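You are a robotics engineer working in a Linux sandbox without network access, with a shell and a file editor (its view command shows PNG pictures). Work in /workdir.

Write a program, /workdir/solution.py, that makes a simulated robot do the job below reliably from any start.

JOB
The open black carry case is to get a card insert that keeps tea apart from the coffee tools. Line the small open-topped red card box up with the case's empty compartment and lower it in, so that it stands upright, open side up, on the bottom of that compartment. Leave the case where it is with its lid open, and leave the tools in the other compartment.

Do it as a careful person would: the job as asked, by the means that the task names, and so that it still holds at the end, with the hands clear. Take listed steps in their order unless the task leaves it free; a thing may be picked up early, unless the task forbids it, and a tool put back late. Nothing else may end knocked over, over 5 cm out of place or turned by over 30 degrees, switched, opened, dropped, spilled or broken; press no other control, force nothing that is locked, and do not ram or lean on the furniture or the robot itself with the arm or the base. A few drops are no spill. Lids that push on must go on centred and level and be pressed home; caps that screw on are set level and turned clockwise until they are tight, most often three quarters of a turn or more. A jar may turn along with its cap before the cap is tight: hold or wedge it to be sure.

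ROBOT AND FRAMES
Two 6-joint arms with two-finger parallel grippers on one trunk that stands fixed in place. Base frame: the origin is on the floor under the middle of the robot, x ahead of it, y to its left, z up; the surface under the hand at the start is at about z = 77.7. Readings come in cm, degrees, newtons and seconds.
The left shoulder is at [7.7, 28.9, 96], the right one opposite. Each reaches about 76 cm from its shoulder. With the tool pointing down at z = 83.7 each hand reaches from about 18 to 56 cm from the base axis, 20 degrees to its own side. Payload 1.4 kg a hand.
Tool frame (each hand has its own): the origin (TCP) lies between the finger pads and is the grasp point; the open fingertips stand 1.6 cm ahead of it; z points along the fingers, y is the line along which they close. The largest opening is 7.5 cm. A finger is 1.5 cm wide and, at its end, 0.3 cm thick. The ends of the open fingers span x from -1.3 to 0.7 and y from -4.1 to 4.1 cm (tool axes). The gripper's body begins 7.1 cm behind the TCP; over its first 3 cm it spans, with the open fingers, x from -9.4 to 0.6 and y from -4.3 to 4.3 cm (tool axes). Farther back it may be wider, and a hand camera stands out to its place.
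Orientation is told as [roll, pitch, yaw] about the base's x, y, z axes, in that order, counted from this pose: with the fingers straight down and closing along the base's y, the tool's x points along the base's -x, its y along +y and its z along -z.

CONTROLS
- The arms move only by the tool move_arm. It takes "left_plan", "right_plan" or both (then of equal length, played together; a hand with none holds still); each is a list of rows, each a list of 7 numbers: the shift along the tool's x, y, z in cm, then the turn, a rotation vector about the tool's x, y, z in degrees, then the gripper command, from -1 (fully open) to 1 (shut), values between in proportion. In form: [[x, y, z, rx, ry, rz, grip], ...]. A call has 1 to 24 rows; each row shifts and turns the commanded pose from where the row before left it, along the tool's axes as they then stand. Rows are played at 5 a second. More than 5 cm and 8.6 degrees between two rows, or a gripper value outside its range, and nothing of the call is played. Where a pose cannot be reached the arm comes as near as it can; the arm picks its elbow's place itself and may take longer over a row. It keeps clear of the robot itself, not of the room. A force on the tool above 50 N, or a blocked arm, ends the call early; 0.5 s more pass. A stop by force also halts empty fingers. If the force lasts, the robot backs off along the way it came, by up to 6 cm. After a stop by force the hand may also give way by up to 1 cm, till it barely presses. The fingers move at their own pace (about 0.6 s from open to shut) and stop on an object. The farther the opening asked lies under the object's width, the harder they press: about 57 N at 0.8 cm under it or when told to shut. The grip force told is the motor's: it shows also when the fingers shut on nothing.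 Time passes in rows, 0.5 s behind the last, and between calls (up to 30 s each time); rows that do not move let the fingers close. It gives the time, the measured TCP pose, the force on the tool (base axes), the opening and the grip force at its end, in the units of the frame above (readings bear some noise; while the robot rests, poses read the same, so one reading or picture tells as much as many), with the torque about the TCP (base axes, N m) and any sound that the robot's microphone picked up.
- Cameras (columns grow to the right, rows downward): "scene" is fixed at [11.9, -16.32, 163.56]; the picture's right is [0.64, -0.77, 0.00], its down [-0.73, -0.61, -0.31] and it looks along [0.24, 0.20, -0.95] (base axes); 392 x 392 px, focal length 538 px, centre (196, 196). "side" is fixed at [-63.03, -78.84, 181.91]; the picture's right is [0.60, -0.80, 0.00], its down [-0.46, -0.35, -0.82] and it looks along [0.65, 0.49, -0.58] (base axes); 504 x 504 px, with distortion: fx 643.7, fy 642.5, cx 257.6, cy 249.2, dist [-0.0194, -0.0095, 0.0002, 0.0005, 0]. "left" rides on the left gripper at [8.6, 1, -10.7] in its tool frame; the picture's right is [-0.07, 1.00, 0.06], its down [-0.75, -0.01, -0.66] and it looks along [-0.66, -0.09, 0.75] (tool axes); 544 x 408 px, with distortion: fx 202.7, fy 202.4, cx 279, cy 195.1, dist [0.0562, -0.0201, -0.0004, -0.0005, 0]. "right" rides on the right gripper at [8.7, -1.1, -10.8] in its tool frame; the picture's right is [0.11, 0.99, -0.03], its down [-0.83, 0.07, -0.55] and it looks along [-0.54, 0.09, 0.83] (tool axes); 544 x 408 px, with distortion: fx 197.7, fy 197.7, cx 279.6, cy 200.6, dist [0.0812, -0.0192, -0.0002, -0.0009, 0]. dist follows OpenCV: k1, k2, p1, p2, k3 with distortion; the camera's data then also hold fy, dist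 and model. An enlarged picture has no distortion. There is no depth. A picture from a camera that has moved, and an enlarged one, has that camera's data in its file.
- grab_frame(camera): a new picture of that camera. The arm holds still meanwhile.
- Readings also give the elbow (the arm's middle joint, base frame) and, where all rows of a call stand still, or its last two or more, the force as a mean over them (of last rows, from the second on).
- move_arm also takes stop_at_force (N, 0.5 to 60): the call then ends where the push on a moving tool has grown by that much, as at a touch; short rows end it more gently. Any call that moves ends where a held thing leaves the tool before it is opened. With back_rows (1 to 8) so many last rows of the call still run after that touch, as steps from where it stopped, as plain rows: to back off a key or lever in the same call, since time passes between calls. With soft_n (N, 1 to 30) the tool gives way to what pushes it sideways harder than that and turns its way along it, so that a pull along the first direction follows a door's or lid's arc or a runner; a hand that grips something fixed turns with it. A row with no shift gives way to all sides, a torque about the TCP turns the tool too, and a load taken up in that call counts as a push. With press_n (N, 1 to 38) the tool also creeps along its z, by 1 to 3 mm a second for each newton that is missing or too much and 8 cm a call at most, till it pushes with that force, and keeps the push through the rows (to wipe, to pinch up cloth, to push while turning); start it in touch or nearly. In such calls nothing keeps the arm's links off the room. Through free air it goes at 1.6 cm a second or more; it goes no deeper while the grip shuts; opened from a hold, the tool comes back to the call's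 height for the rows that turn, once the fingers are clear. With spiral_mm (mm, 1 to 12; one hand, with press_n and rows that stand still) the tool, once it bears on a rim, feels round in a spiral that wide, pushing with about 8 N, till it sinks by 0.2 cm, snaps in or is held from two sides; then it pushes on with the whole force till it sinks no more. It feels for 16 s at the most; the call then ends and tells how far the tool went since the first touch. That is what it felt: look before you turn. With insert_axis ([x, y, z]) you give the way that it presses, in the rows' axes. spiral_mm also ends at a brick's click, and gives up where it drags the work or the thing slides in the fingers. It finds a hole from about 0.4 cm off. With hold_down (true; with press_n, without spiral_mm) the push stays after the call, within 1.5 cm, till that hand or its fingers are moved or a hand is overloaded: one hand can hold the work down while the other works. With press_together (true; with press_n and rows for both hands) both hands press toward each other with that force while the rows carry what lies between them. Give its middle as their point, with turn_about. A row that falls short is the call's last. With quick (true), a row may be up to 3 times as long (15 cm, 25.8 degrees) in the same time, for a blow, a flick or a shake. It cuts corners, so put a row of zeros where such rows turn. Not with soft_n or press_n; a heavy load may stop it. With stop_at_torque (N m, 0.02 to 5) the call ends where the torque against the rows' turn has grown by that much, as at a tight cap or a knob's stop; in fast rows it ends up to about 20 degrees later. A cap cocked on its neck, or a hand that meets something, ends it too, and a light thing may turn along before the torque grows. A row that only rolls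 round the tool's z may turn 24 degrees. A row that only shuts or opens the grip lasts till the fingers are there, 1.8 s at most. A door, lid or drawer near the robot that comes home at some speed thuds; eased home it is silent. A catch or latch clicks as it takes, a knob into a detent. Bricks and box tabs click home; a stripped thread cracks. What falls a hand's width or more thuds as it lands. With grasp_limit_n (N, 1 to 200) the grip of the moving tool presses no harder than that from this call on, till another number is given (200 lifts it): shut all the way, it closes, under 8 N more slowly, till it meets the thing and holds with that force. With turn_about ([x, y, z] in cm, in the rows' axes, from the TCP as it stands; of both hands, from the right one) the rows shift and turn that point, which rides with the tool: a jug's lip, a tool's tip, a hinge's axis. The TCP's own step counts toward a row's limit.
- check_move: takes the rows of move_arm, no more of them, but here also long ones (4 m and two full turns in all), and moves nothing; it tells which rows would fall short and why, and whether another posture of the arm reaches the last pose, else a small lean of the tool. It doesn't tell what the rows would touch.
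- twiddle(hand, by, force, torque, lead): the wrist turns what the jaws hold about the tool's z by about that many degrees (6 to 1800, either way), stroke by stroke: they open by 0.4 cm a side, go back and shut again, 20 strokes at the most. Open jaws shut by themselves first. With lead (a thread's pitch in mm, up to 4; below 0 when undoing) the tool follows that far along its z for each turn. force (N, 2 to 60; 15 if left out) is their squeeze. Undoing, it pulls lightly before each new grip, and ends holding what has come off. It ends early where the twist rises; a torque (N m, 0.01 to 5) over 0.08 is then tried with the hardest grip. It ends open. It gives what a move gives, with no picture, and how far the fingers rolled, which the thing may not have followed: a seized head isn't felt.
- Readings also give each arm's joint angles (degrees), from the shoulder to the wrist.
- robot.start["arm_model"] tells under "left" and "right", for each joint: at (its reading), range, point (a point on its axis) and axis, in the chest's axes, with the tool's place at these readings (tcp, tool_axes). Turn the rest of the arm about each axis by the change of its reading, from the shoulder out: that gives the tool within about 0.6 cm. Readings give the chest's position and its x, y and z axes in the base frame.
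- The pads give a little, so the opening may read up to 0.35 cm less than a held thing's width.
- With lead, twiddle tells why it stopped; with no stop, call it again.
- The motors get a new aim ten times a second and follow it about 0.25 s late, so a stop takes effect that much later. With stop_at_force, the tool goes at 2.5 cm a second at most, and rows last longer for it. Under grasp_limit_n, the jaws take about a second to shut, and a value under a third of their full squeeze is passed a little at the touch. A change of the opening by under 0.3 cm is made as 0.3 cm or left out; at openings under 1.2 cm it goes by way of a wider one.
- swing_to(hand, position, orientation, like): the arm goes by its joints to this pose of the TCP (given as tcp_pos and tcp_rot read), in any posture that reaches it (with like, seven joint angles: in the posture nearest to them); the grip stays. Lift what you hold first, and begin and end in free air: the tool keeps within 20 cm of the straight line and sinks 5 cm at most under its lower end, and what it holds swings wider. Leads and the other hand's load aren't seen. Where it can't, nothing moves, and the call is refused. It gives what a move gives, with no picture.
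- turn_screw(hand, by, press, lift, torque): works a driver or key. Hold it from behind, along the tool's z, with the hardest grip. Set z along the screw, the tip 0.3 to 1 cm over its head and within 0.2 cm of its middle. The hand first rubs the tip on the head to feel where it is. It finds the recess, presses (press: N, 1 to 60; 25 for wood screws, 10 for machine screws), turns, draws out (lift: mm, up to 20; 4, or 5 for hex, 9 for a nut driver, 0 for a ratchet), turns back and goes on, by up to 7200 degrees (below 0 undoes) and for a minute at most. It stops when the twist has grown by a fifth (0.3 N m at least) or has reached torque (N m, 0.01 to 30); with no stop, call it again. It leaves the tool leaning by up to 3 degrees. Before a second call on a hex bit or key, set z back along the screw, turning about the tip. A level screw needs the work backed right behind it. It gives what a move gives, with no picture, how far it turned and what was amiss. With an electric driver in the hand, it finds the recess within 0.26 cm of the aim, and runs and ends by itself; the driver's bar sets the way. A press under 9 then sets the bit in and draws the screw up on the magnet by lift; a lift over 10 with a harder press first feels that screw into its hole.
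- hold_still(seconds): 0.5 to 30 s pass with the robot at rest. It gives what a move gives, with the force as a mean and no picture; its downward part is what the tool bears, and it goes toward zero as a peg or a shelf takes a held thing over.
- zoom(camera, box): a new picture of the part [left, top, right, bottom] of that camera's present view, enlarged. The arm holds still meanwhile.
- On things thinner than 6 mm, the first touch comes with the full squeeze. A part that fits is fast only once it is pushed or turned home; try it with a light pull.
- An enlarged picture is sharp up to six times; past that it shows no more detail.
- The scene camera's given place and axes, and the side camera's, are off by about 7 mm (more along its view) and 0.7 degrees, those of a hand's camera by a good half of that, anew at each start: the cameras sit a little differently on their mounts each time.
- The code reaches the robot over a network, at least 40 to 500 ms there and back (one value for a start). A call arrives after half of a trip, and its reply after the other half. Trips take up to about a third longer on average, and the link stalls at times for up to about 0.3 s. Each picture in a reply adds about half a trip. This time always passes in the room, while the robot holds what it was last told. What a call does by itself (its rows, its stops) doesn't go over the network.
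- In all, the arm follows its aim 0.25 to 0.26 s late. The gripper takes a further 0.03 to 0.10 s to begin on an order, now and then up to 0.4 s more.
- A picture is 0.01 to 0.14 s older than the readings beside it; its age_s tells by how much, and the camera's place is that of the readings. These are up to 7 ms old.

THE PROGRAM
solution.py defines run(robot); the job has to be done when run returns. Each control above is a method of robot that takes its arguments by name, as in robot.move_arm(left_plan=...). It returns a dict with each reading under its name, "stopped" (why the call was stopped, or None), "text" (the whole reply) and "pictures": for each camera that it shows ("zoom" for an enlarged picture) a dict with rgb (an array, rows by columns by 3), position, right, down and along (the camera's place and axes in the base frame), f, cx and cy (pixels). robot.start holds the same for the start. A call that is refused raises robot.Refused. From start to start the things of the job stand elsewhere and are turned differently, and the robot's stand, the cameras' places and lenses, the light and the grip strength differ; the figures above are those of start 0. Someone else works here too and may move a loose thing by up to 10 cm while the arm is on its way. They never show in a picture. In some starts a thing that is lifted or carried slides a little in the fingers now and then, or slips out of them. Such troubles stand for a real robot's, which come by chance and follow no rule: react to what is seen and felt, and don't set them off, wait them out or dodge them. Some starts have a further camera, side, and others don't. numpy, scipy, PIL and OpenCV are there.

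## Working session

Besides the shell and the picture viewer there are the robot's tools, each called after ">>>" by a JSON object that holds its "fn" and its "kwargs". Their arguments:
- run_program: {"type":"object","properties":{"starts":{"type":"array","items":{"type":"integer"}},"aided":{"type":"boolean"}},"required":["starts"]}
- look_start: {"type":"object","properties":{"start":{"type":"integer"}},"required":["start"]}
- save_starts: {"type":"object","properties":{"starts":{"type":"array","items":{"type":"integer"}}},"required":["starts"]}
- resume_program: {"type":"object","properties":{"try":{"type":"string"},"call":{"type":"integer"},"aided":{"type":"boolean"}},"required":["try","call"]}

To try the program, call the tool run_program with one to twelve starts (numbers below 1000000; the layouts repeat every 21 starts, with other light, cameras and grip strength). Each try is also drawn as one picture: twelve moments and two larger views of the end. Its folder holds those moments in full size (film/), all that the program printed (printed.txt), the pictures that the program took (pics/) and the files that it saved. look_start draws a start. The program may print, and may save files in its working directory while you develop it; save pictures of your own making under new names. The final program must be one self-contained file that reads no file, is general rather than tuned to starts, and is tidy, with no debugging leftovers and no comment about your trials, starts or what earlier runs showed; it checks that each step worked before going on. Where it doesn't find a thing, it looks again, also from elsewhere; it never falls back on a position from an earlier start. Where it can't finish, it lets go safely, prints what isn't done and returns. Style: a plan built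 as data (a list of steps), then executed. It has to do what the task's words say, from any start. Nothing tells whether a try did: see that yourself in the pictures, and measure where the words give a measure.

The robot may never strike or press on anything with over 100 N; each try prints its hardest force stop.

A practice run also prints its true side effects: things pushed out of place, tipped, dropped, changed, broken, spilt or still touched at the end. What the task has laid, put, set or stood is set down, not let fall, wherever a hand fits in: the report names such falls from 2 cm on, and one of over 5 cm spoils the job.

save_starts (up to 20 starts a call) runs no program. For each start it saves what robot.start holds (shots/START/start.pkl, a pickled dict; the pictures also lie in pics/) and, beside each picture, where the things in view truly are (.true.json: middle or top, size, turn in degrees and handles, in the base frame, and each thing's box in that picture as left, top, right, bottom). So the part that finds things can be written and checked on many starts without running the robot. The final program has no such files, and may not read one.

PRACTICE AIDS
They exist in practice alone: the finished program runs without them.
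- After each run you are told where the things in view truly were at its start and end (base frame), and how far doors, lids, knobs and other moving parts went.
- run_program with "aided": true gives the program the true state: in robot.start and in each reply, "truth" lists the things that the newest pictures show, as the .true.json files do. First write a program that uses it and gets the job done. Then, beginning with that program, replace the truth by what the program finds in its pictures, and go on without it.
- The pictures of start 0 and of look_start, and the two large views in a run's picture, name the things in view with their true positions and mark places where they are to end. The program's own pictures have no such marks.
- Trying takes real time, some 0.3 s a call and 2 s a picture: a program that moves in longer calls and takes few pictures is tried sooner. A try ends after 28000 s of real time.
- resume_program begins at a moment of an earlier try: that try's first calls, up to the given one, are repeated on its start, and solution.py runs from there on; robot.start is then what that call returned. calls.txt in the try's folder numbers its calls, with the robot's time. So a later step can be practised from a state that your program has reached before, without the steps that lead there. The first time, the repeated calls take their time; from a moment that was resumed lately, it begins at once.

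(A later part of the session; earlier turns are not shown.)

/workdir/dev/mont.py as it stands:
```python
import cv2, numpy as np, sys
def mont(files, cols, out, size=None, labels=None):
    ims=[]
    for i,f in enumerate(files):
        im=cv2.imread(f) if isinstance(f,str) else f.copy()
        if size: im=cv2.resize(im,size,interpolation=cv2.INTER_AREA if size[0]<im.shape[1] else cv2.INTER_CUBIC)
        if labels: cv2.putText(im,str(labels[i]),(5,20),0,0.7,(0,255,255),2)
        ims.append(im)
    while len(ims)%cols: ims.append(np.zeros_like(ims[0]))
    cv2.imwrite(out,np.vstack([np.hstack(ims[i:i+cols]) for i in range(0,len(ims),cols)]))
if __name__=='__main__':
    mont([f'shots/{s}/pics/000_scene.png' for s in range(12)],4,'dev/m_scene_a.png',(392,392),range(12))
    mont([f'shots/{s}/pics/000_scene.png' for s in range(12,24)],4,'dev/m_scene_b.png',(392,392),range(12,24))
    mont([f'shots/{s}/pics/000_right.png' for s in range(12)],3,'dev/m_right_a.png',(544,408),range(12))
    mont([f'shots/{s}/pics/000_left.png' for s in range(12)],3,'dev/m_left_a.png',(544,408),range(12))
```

View /workdir/dev/m_scene_a.png

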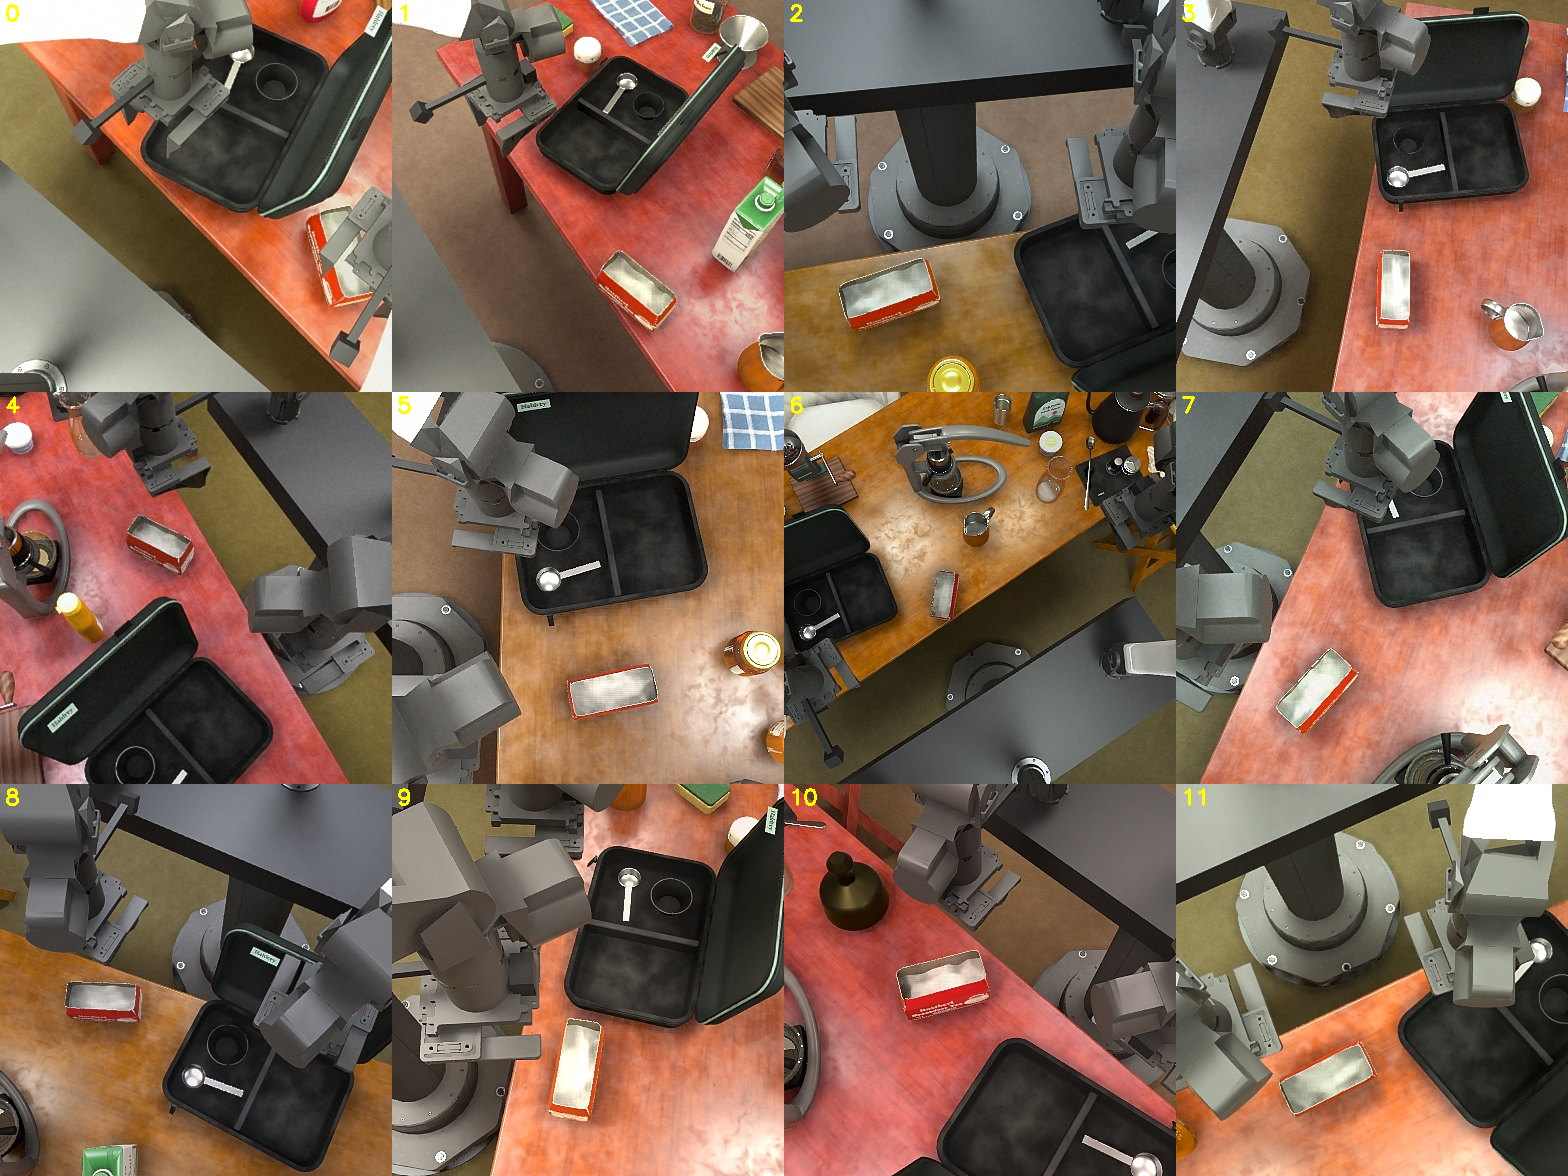

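View /workdir/dev/m_scene_b.png

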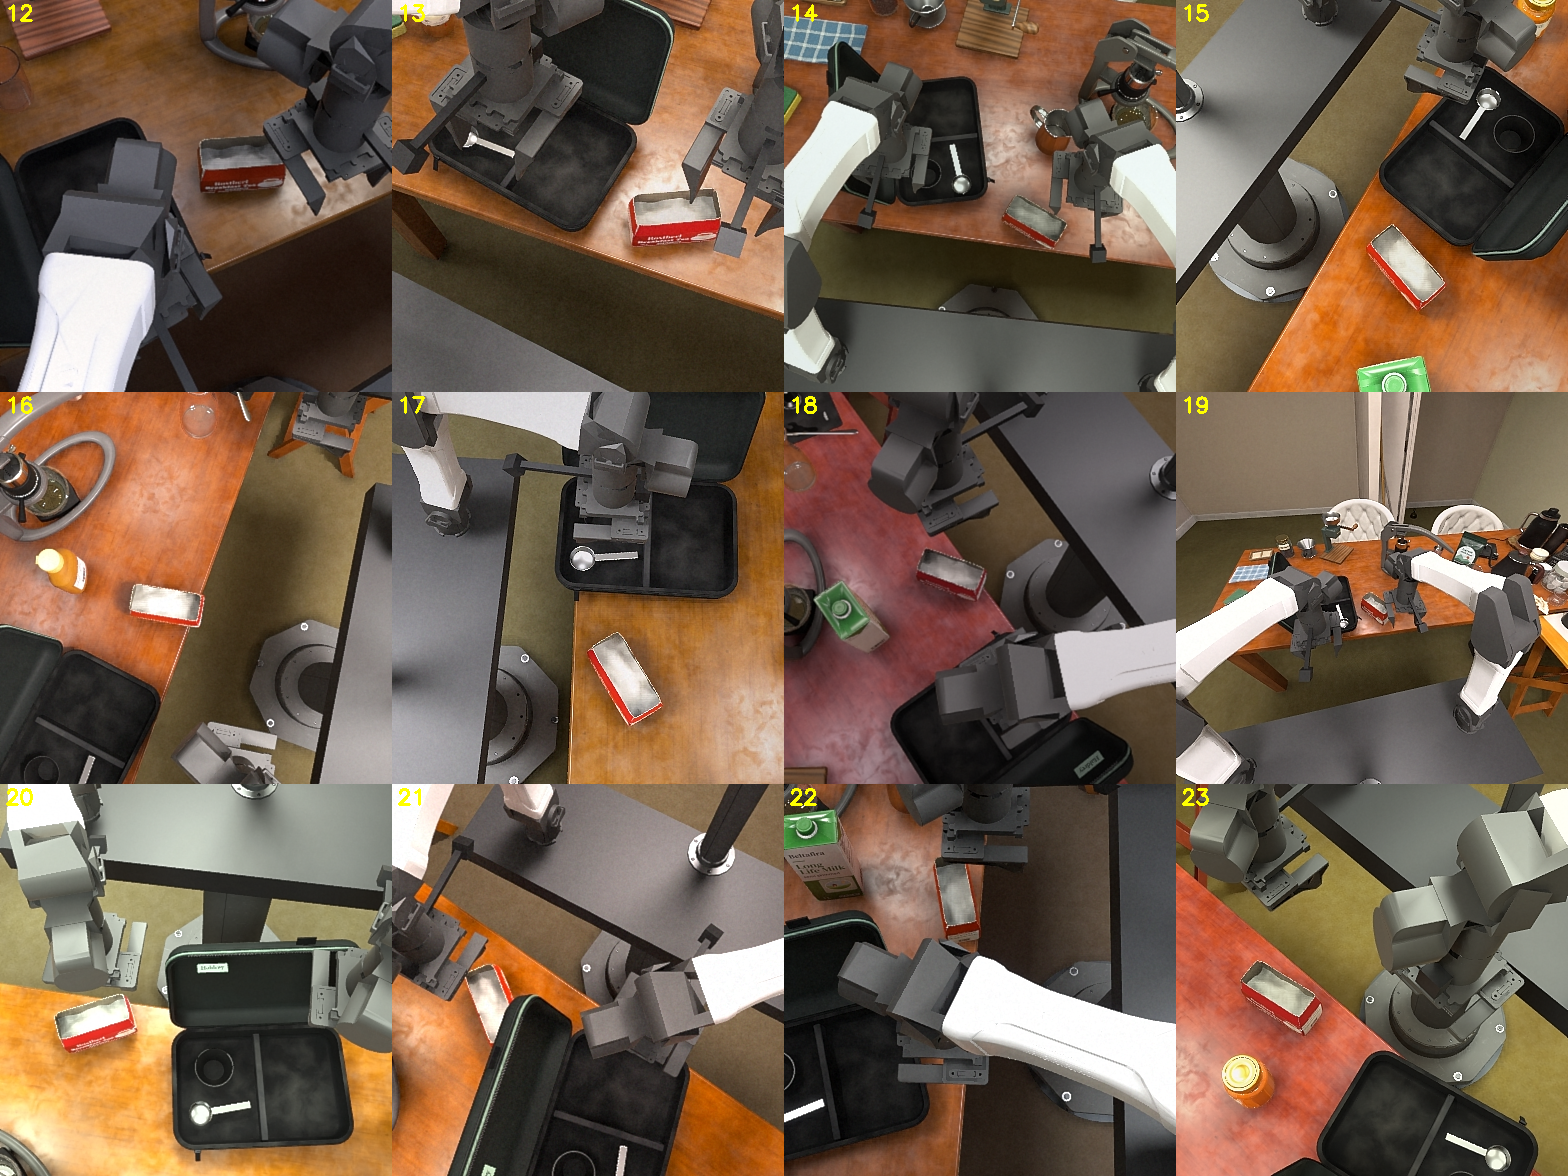

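View /workdir/dev/m_right_a.png

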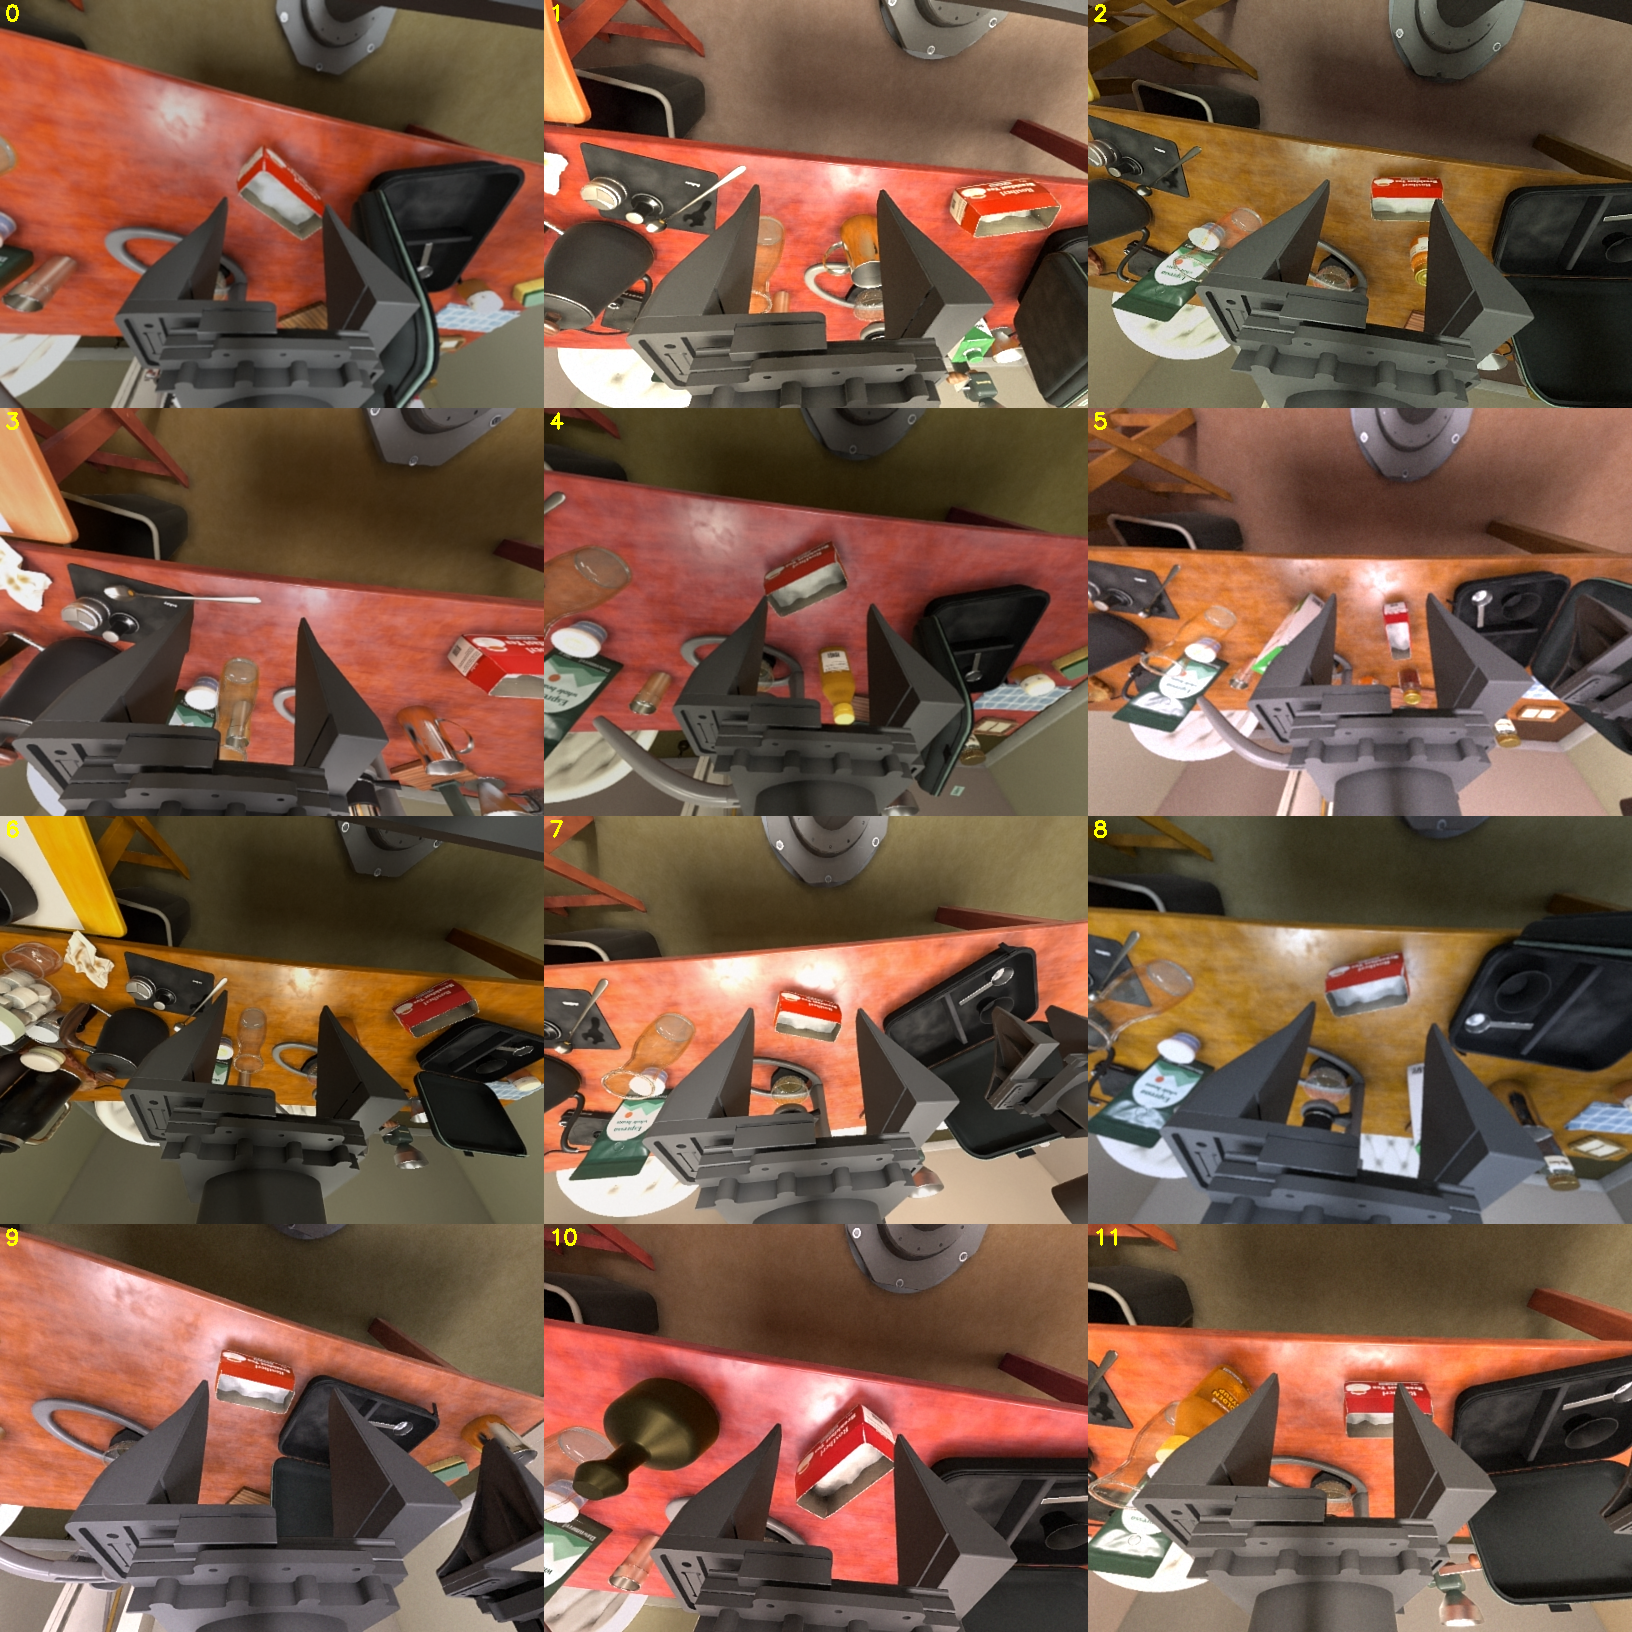

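View /workdir/dev/m_left_a.png

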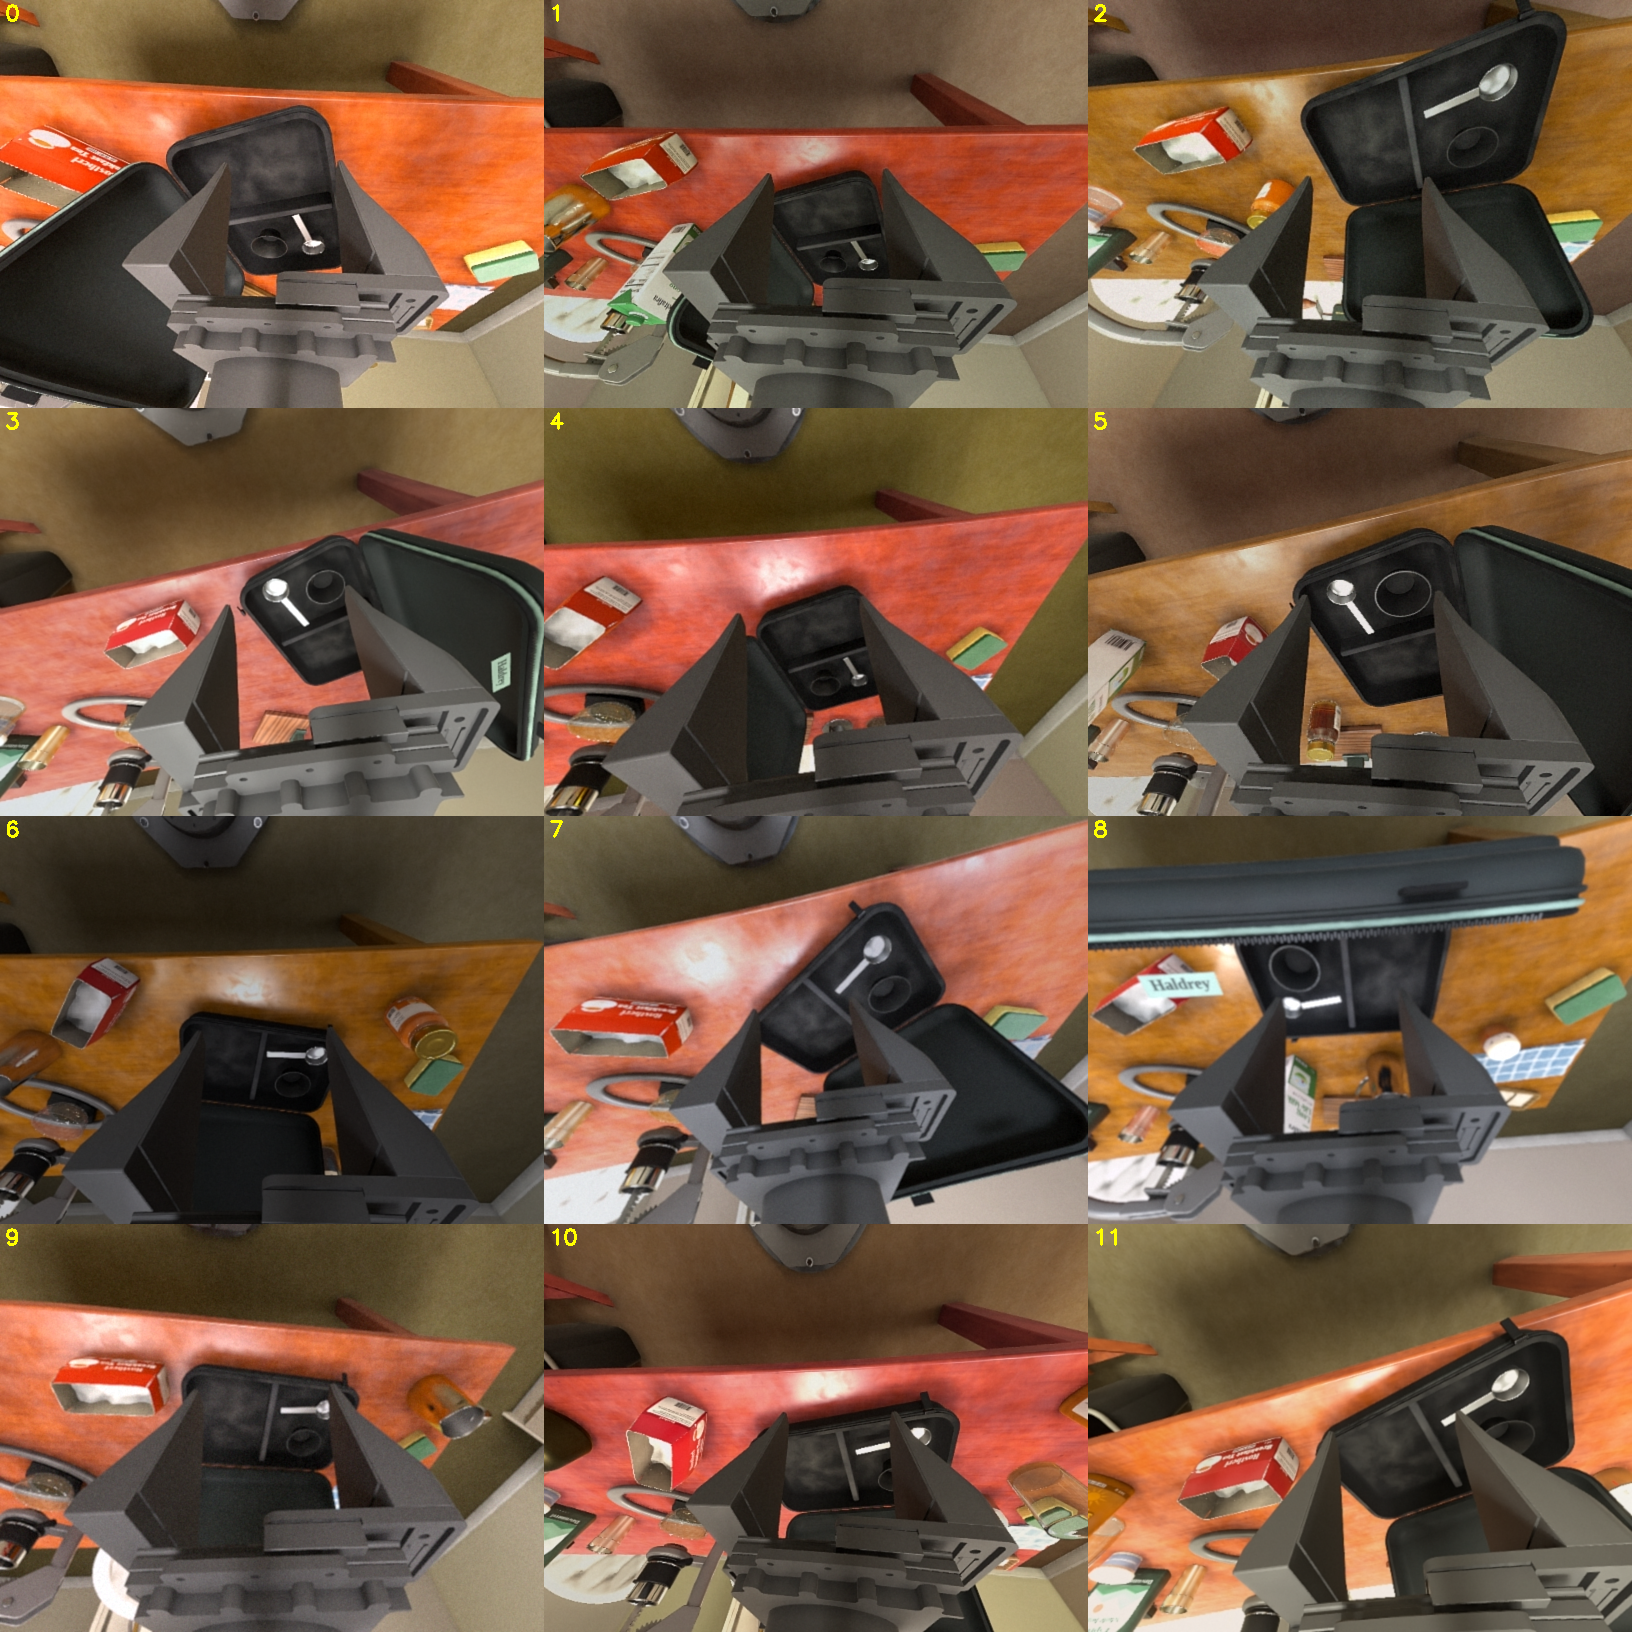

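```bash
cd /workdir; cat > solution.py <<'E'
import pickle, time, os, numpy as np
def proj(p,X):
    d=np.array(X)-p['position']; z=d@p['along']
    return p['cx']+p['f']*(d@p['right'])/z, p['cy']+p['f']*(d@p['down'])/z, z
def run(robot):
    st=robot.start
    print(os.getcwd(), os.cpu_count(), [a for a in dir(robot) if not a.startswith('_')])
    T={t['name']:t for t in st['truth']} if isinstance(st['truth'],list) else st['truth']
    print(type(st['truth']), list(T))
    out=[]
    t0=time.time()
    r=robot.move_arm(left_plan=[[0,0,-3,0,0,0,-1]]*5,right_plan=[[0,0,-3,0,0,0,-1]]*5)
    print(time.time()-t0, r['text'], list(r['pictures']), list(r))
    out.append(r)
    r=robot.check_move(left_plan=[[-30,0,0,0,0,0,-1]])
    print(r['text'], list(r))
    for cam in ('scene','side'):
        p=st['pictures'][cam]
        for name,rad in (('tea box',10),('carry case',26)):
            u,v,z=proj(p,T[name]['centre']); h=rad*p['f']/z
            try:
                t0=time.time()
                r=robot.zoom(camera=cam,box=[int(u-h),int(v-h),int(u+h),int(v+h)])
                print(time.time()-t0,r['text'],{k:(v if k!='rgb' else v.shape) for k,v in r['pictures']['zoom'].items()}, list(r))
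                out.append(r)
            except robot.Refused as e: print('refused',e)
    for cam in ('left','right'):
        t0=time.time()
        r=robot.grab_frame(camera=cam); out.append(r)
        print(time.time()-t0,r['text'],list(r))
    r=robot.zoom(camera='right',box=[140,50,420,260]); out.append(r)
    print(r['text'],{k:(v if k!='rgb' else v.shape) for k,v in r['pictures']['zoom'].items()})
    pickle.dump(out,open('out.pkl','wb'))
E
```

```text
(no output)
```

>>> {"fn": "run_program", "kwargs": {"starts": [5], "aided": true}}

```text
start 5: the program ran to its end; ended at 4 s after 9 calls; force stops 0; side effects: none; picture: runs/003_start5/film.png
truly, at the start (base frame, cm): tea box middle [55.1, -3.7, 74.4], turned -165.0 degrees; carry case right compartment top [60.4, 21.5, 71.4], turned 13.0 degrees; dosing funnel middle [45.2, 21.3, 73.1], turned 16.0 degrees; coffee scoop middle [47.3, 14.5, 72.5], turned 21.0 degrees; zip slider middle [45.1, 6.7, 74.9], slid to 21.91 (shut 0.0, open 21.9); case lid middle [49.8, 34.7, 84.6], turned to 105.0 degrees (shut 0.0, open 105.0); carry case middle [53.3, 19.8, 73.1], turned 13.0 degrees; lid middle [52.0, -27.3, 89.7], turned -44.0 degrees; long life milk carton middle [52.0, -27.3, 80.3], turned -44.0 degrees; dial middle [66.3, 41.3, 75.2], turned to 0.0 degrees (shut 0.0, open 355.0); kitchen timer middle [66.3, 41.3, 72.3], turned -111.0 degrees; lid middle [76.1, 3.1, 79.4], turned 121.0 degrees; press lever middle [71.4, -31.1, 93.9], turned to -0.0 degrees (shut 0.0, open 110.0)
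truly, at the end (base frame, cm): tea box middle [55.1, -3.7, 74.4], turned -165.0 degrees; carry case right compartment top [60.4, 21.5, 71.4], turned 13.0 degrees; dosing funnel middle [45.2, 21.3, 73.1], turned 16.0 degrees; case lid middle [49.8, 34.7, 84.6], turned to 105.0 degrees (shut 0.0, open 105.0); coffee scoop middle [47.3, 14.5, 72.5], turned 21.0 degrees; zip slider middle [45.1, 6.7, 74.9], slid to 21.91 (shut 0.0, open 21.9); lid middle [52.0, -27.3, 89.7], turned -44.0 degrees; carry case middle [53.3, 19.8, 73.1], turned 13.0 degrees; long life milk carton middle [52.0, -27.3, 80.3], turned -44.0 degrees; dial middle [66.3, 41.3, 75.2], turned to 0.0 degrees (shut 0.0, open 355.0); press lever middle [71.4, -31.1, 93.9], turned to -0.0 degrees (shut 0.0, open 110.0); kitchen timer middle [66.3, 41.3, 72.3], turned -111.0 degrees
truly, parts that move: zip slider slides from 0 (shut) to 219 (open) mm: 219.1 at the start, 219.1 to 219.1 on the way, 219.1 at the end; case lid turns from 0 (shut) to 105 (open) degrees: 105 at the start, 105 to 105 on the way, 105 at the end; dial turns from 0 (shut) to 355 (open) degrees: 0 at the start, 0 to 0 on the way, 0 at the end; press lever turns from 0 (shut) to 110 (open) degrees: -0 at the start, -0 to -0 on the way, -0 at the end
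0.0, 0.0, 1.0]] [] ['stopped', 'text', 't', 'left_tcp_pos', 'left_tcp_rot', 'left_force', 'left_ft_torque', 'left_width', 'left_gripper_force', 'left_joint angles', 'left_elbow', 'right_tcp_pos', 'right_tcp_rot', 'right_force', 'right_ft_torque', 'right_width', 'right_gripper_force', 'right_joint angles', 'right_elbow', 'right hand out of reach, approached as far as the arm can', "left joints allow a turn about the tool's z of", "right joints allow a turn about the tool's z of", 'chest position', 'chest axes', 'truth', 'pictures']
left hand would fall short: row 1 (row 1: joint 4 at its end (1 is at the shoulder); short by 20.0 cm and 0.0 degrees; no clear posture reaches the last pose from here) ['stopped', 'text', 'left hand would fall short', 'truth', 'pictures']
0.514958381652832 2.99 times; it has an f, cx and cy of its own {'position': array([ 50.68,  -6.77, 157.64]), 'right': array([0.9987, 0.0508, 0.    ]), 'down': array([ 0.0496, -0.9756, -0.214 ]), 'along': array([-0.0109,  0.2138, -0.9768]), 'f': 1611.4, 'cx': 107.7, 'cy': -98.7, 'age_s': 0.106, 'rgb': (392, 392, 3)} ['stopped', 'text', '2.99 times; it has an f, cx and cy of its own', 'truth', 'pictures']
refused -9 is not a number from 0 to 392
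0.8212904930114746 4.16 times; it has an f, cx and cy of its own {'position': array([141.55,  12.1 , 141.68]), 'right': array([-0.0255,  0.9997,  0.    ]), 'down': array([ 0.5389,  0.0137, -0.8423]), 'along': array([-0.842 , -0.0215, -0.539 ]), 'f': 2756.7, 'cx': 596.1, 'cy': 4.8, 'age_s': 0.051, 'rgb': (504, 504, 3)} ['stopped', 'text', '4.16 times; it has an f, cx and cy of its own', 'truth', 'pictures']
0.5934150218963623 1.62 times; it has an f, cx and cy of its own {'position': array([141.55,  12.1 , 141.68]), 'right': array([-0.0255,  0.9997,  0.    ]), 'down': array([ 0.5389,  0.0137, -0.8423]), 'along': array([-0.842 , -0.0215, -0.539 ]), 'f': 1074.1, 'cx': 156.2, 'cy': 152.9, 'age_s': 0.068, 'rgb': (504, 504, 3)} ['stopped', 'text', '1.62 times; it has an f, cx and cy of its own', 'truth', 'pictures']
0.6250593662261963 taken ['stopped', 'text', 'taken', 'truth', 'pictures']
0.6157674789428711 taken ['stopped', 'text', 'taken', 'truth', 'pictures']
2.03 times; it has an f, cx and cy of its own {'position': array([ 24.05, -11.32, 112.04]), 'right': array([-0.0112,  0.9986,  0.0519]), 'down': array([ 0.7806, -0.0237,  0.6247]), 'along': array([ 0.625 ,  0.0475, -0.7791]), 'f': 360.7, 'cx': 276.0, 'cy': 290.6, 'age_s': 0.026, 'rgb': (410, 544, 3)}
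```

```bash
cd /workdir; ls -R runs/003_start5 | head -50; head -c 2500 runs/003_start5/printed.txt; cat runs/003_start5/calls.txt | cut -c1-200
```

```text
runs/003_start5:
calls.txt
film
film.png
out.pkl
pics
printed.txt
solution.py

runs/003_start5/film:
00_0s.png
01_0s.png
02_0s.png
03_0s.png
04_0s.png
05_0s.png
06_4s.png
07_4s.png
08_4s.png
09_4s.png
10_4s.png
11_4s.png

runs/003_start5/pics:
000_left.json
000_left.png
000_right.json
000_right.png
000_scene.json
000_scene.png
000_side.json
000_side.png
003_zoom.json
003_zoom.png
004_zoom.json
004_zoom.png
005_zoom.json
005_zoom.png
006_left.json
006_left.png
007_right.json
007_right.png
008_zoom.json
008_zoom.png
/workdir/runs/003_start5 2 ['Refused', 'start']
<class 'list'> ['tea box', 'carry case right compartment', 'dosing funnel', 'coffee scoop', 'zip slider', 'case lid', 'carry case', 'lid', 'long life milk carton', 'dial', 'kitchen timer', 'press lever']
0.8211872577667236 t: 1.1
left_tcp_pos: [35.28, 17.9, 95.23]
left_tcp_rot: [0.6, 0.5, 0.1]
left_force: [0.6, 0.1, -3.4]
left_ft_torque: [-0.03, -0.07, 0.01]
left_width: 7.49
left_gripper_force: 0.1
left_joint angles: [19.9, 19.7, 0.0, 87.7, 73.2, 90.4, 20.1]
left_elbow: [16.3, 26.31, 120.8]
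right_tcp_pos: [32.23, -10.02, 102.01]
right_tcp_rot: [1.6, -1.6, 0.0]
right_force: [-4.1, -3.1, -3.3]
right_ft_torque: [0.12, -0.17, -0.03]
right_width: 7.49
right_gripper_force: 0.0
right_joint angles: [32.9, 20.0, 0.0, 71.6, 86.3, 89.5, 32.9]
right_elbow: [15.3, -24.0, 120.81]
right hand out of reach, approached as far as the arm can: row 2 (row 2: joint 4 at its end (1 is at the shoulder); short by 2.1 cm and 0.0 degrees)
left joints allow a turn about the tool's z of: [140.0, -100.0]
right joints allow a turn about the tool's z of: [80.0, -20.0]
chest position: [0.01, 0.01, 96.0]
chest axes: [[1.0, 0.0, 0.0], [0.0, 1.0, 0.0], [0.0, 0.0, 1.0]] [] ['stopped', 'text', 't', 'left_tcp_pos', 'left_tcp_rot', 'left_force', 'left_ft_torque', 'left_width', 'left_gripper_force', 'left_joint angles', 'left_elbow', 'right_tcp_pos', 'right_tcp_rot', 'right_force', 'right_ft_torque', 'right_width', 'right_gripper_force', 'right_joint angles', 'right_elbow', 'right hand out of reach, approached as far as the arm can', "left joints allow a turn about the tool's z of", "right joints allow a turn about the tool's z of", 'chest position', 'chest axes', 'truth', 'pictures']
left hand would fall short: row 1 (row 1: joint 4 at its end (1 is at the shoulder); short by 20.0 cm and 0.0 degrees; no clear posture reaches the last pose from here) ['stopped', 'text', 'left hand would fall short', 'truth', 'pictures']
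0.514958381652832 2.99 times; it has an f, cx and cy of its own {'position': array([ 50.68,  -6.77, 157.64]), 'right': array([0.9987, 0.0508, 0.    ]), 'down': array([ 0.0496, -0.9756, -0.214 ]), 'along': array([-0.0109,  0.2138, -0.9768]), 'f': 1611.4, 'cx': 107.7, 'cy': -98.7, 'age_s': 0.106, 'rgb': (392, 392, 3)} ['stopped', 'text', '2.99 times; it has an f, cx and cy of its own', 'truth', 'pictures']
refused -9 is not a number from 0 to 392
0.8212904930114746 4.16 times; it has an f, cx and cy of its own {'position': array([141.51 1.1 s move_arm
2 1.3 s check_move
3 1.5 s zoom
4 2.1 s zoom
5 2.4 s zoom
6 2.8 s grab_frame
7 3.1 s grab_frame
8 3.4 s zoom
```

```bash
cd /workdir; python3 -c "
import sys; sys.path.insert(0,'dev')
from mont import mont
d='runs/003_start5/pics/'
mont([d+'003_zoom.png',d+'004_zoom.png',d+'005_zoom.png',d+'000_side.png'],2,'dev/t.png',(700,700))"
```

```text
(no output)
```

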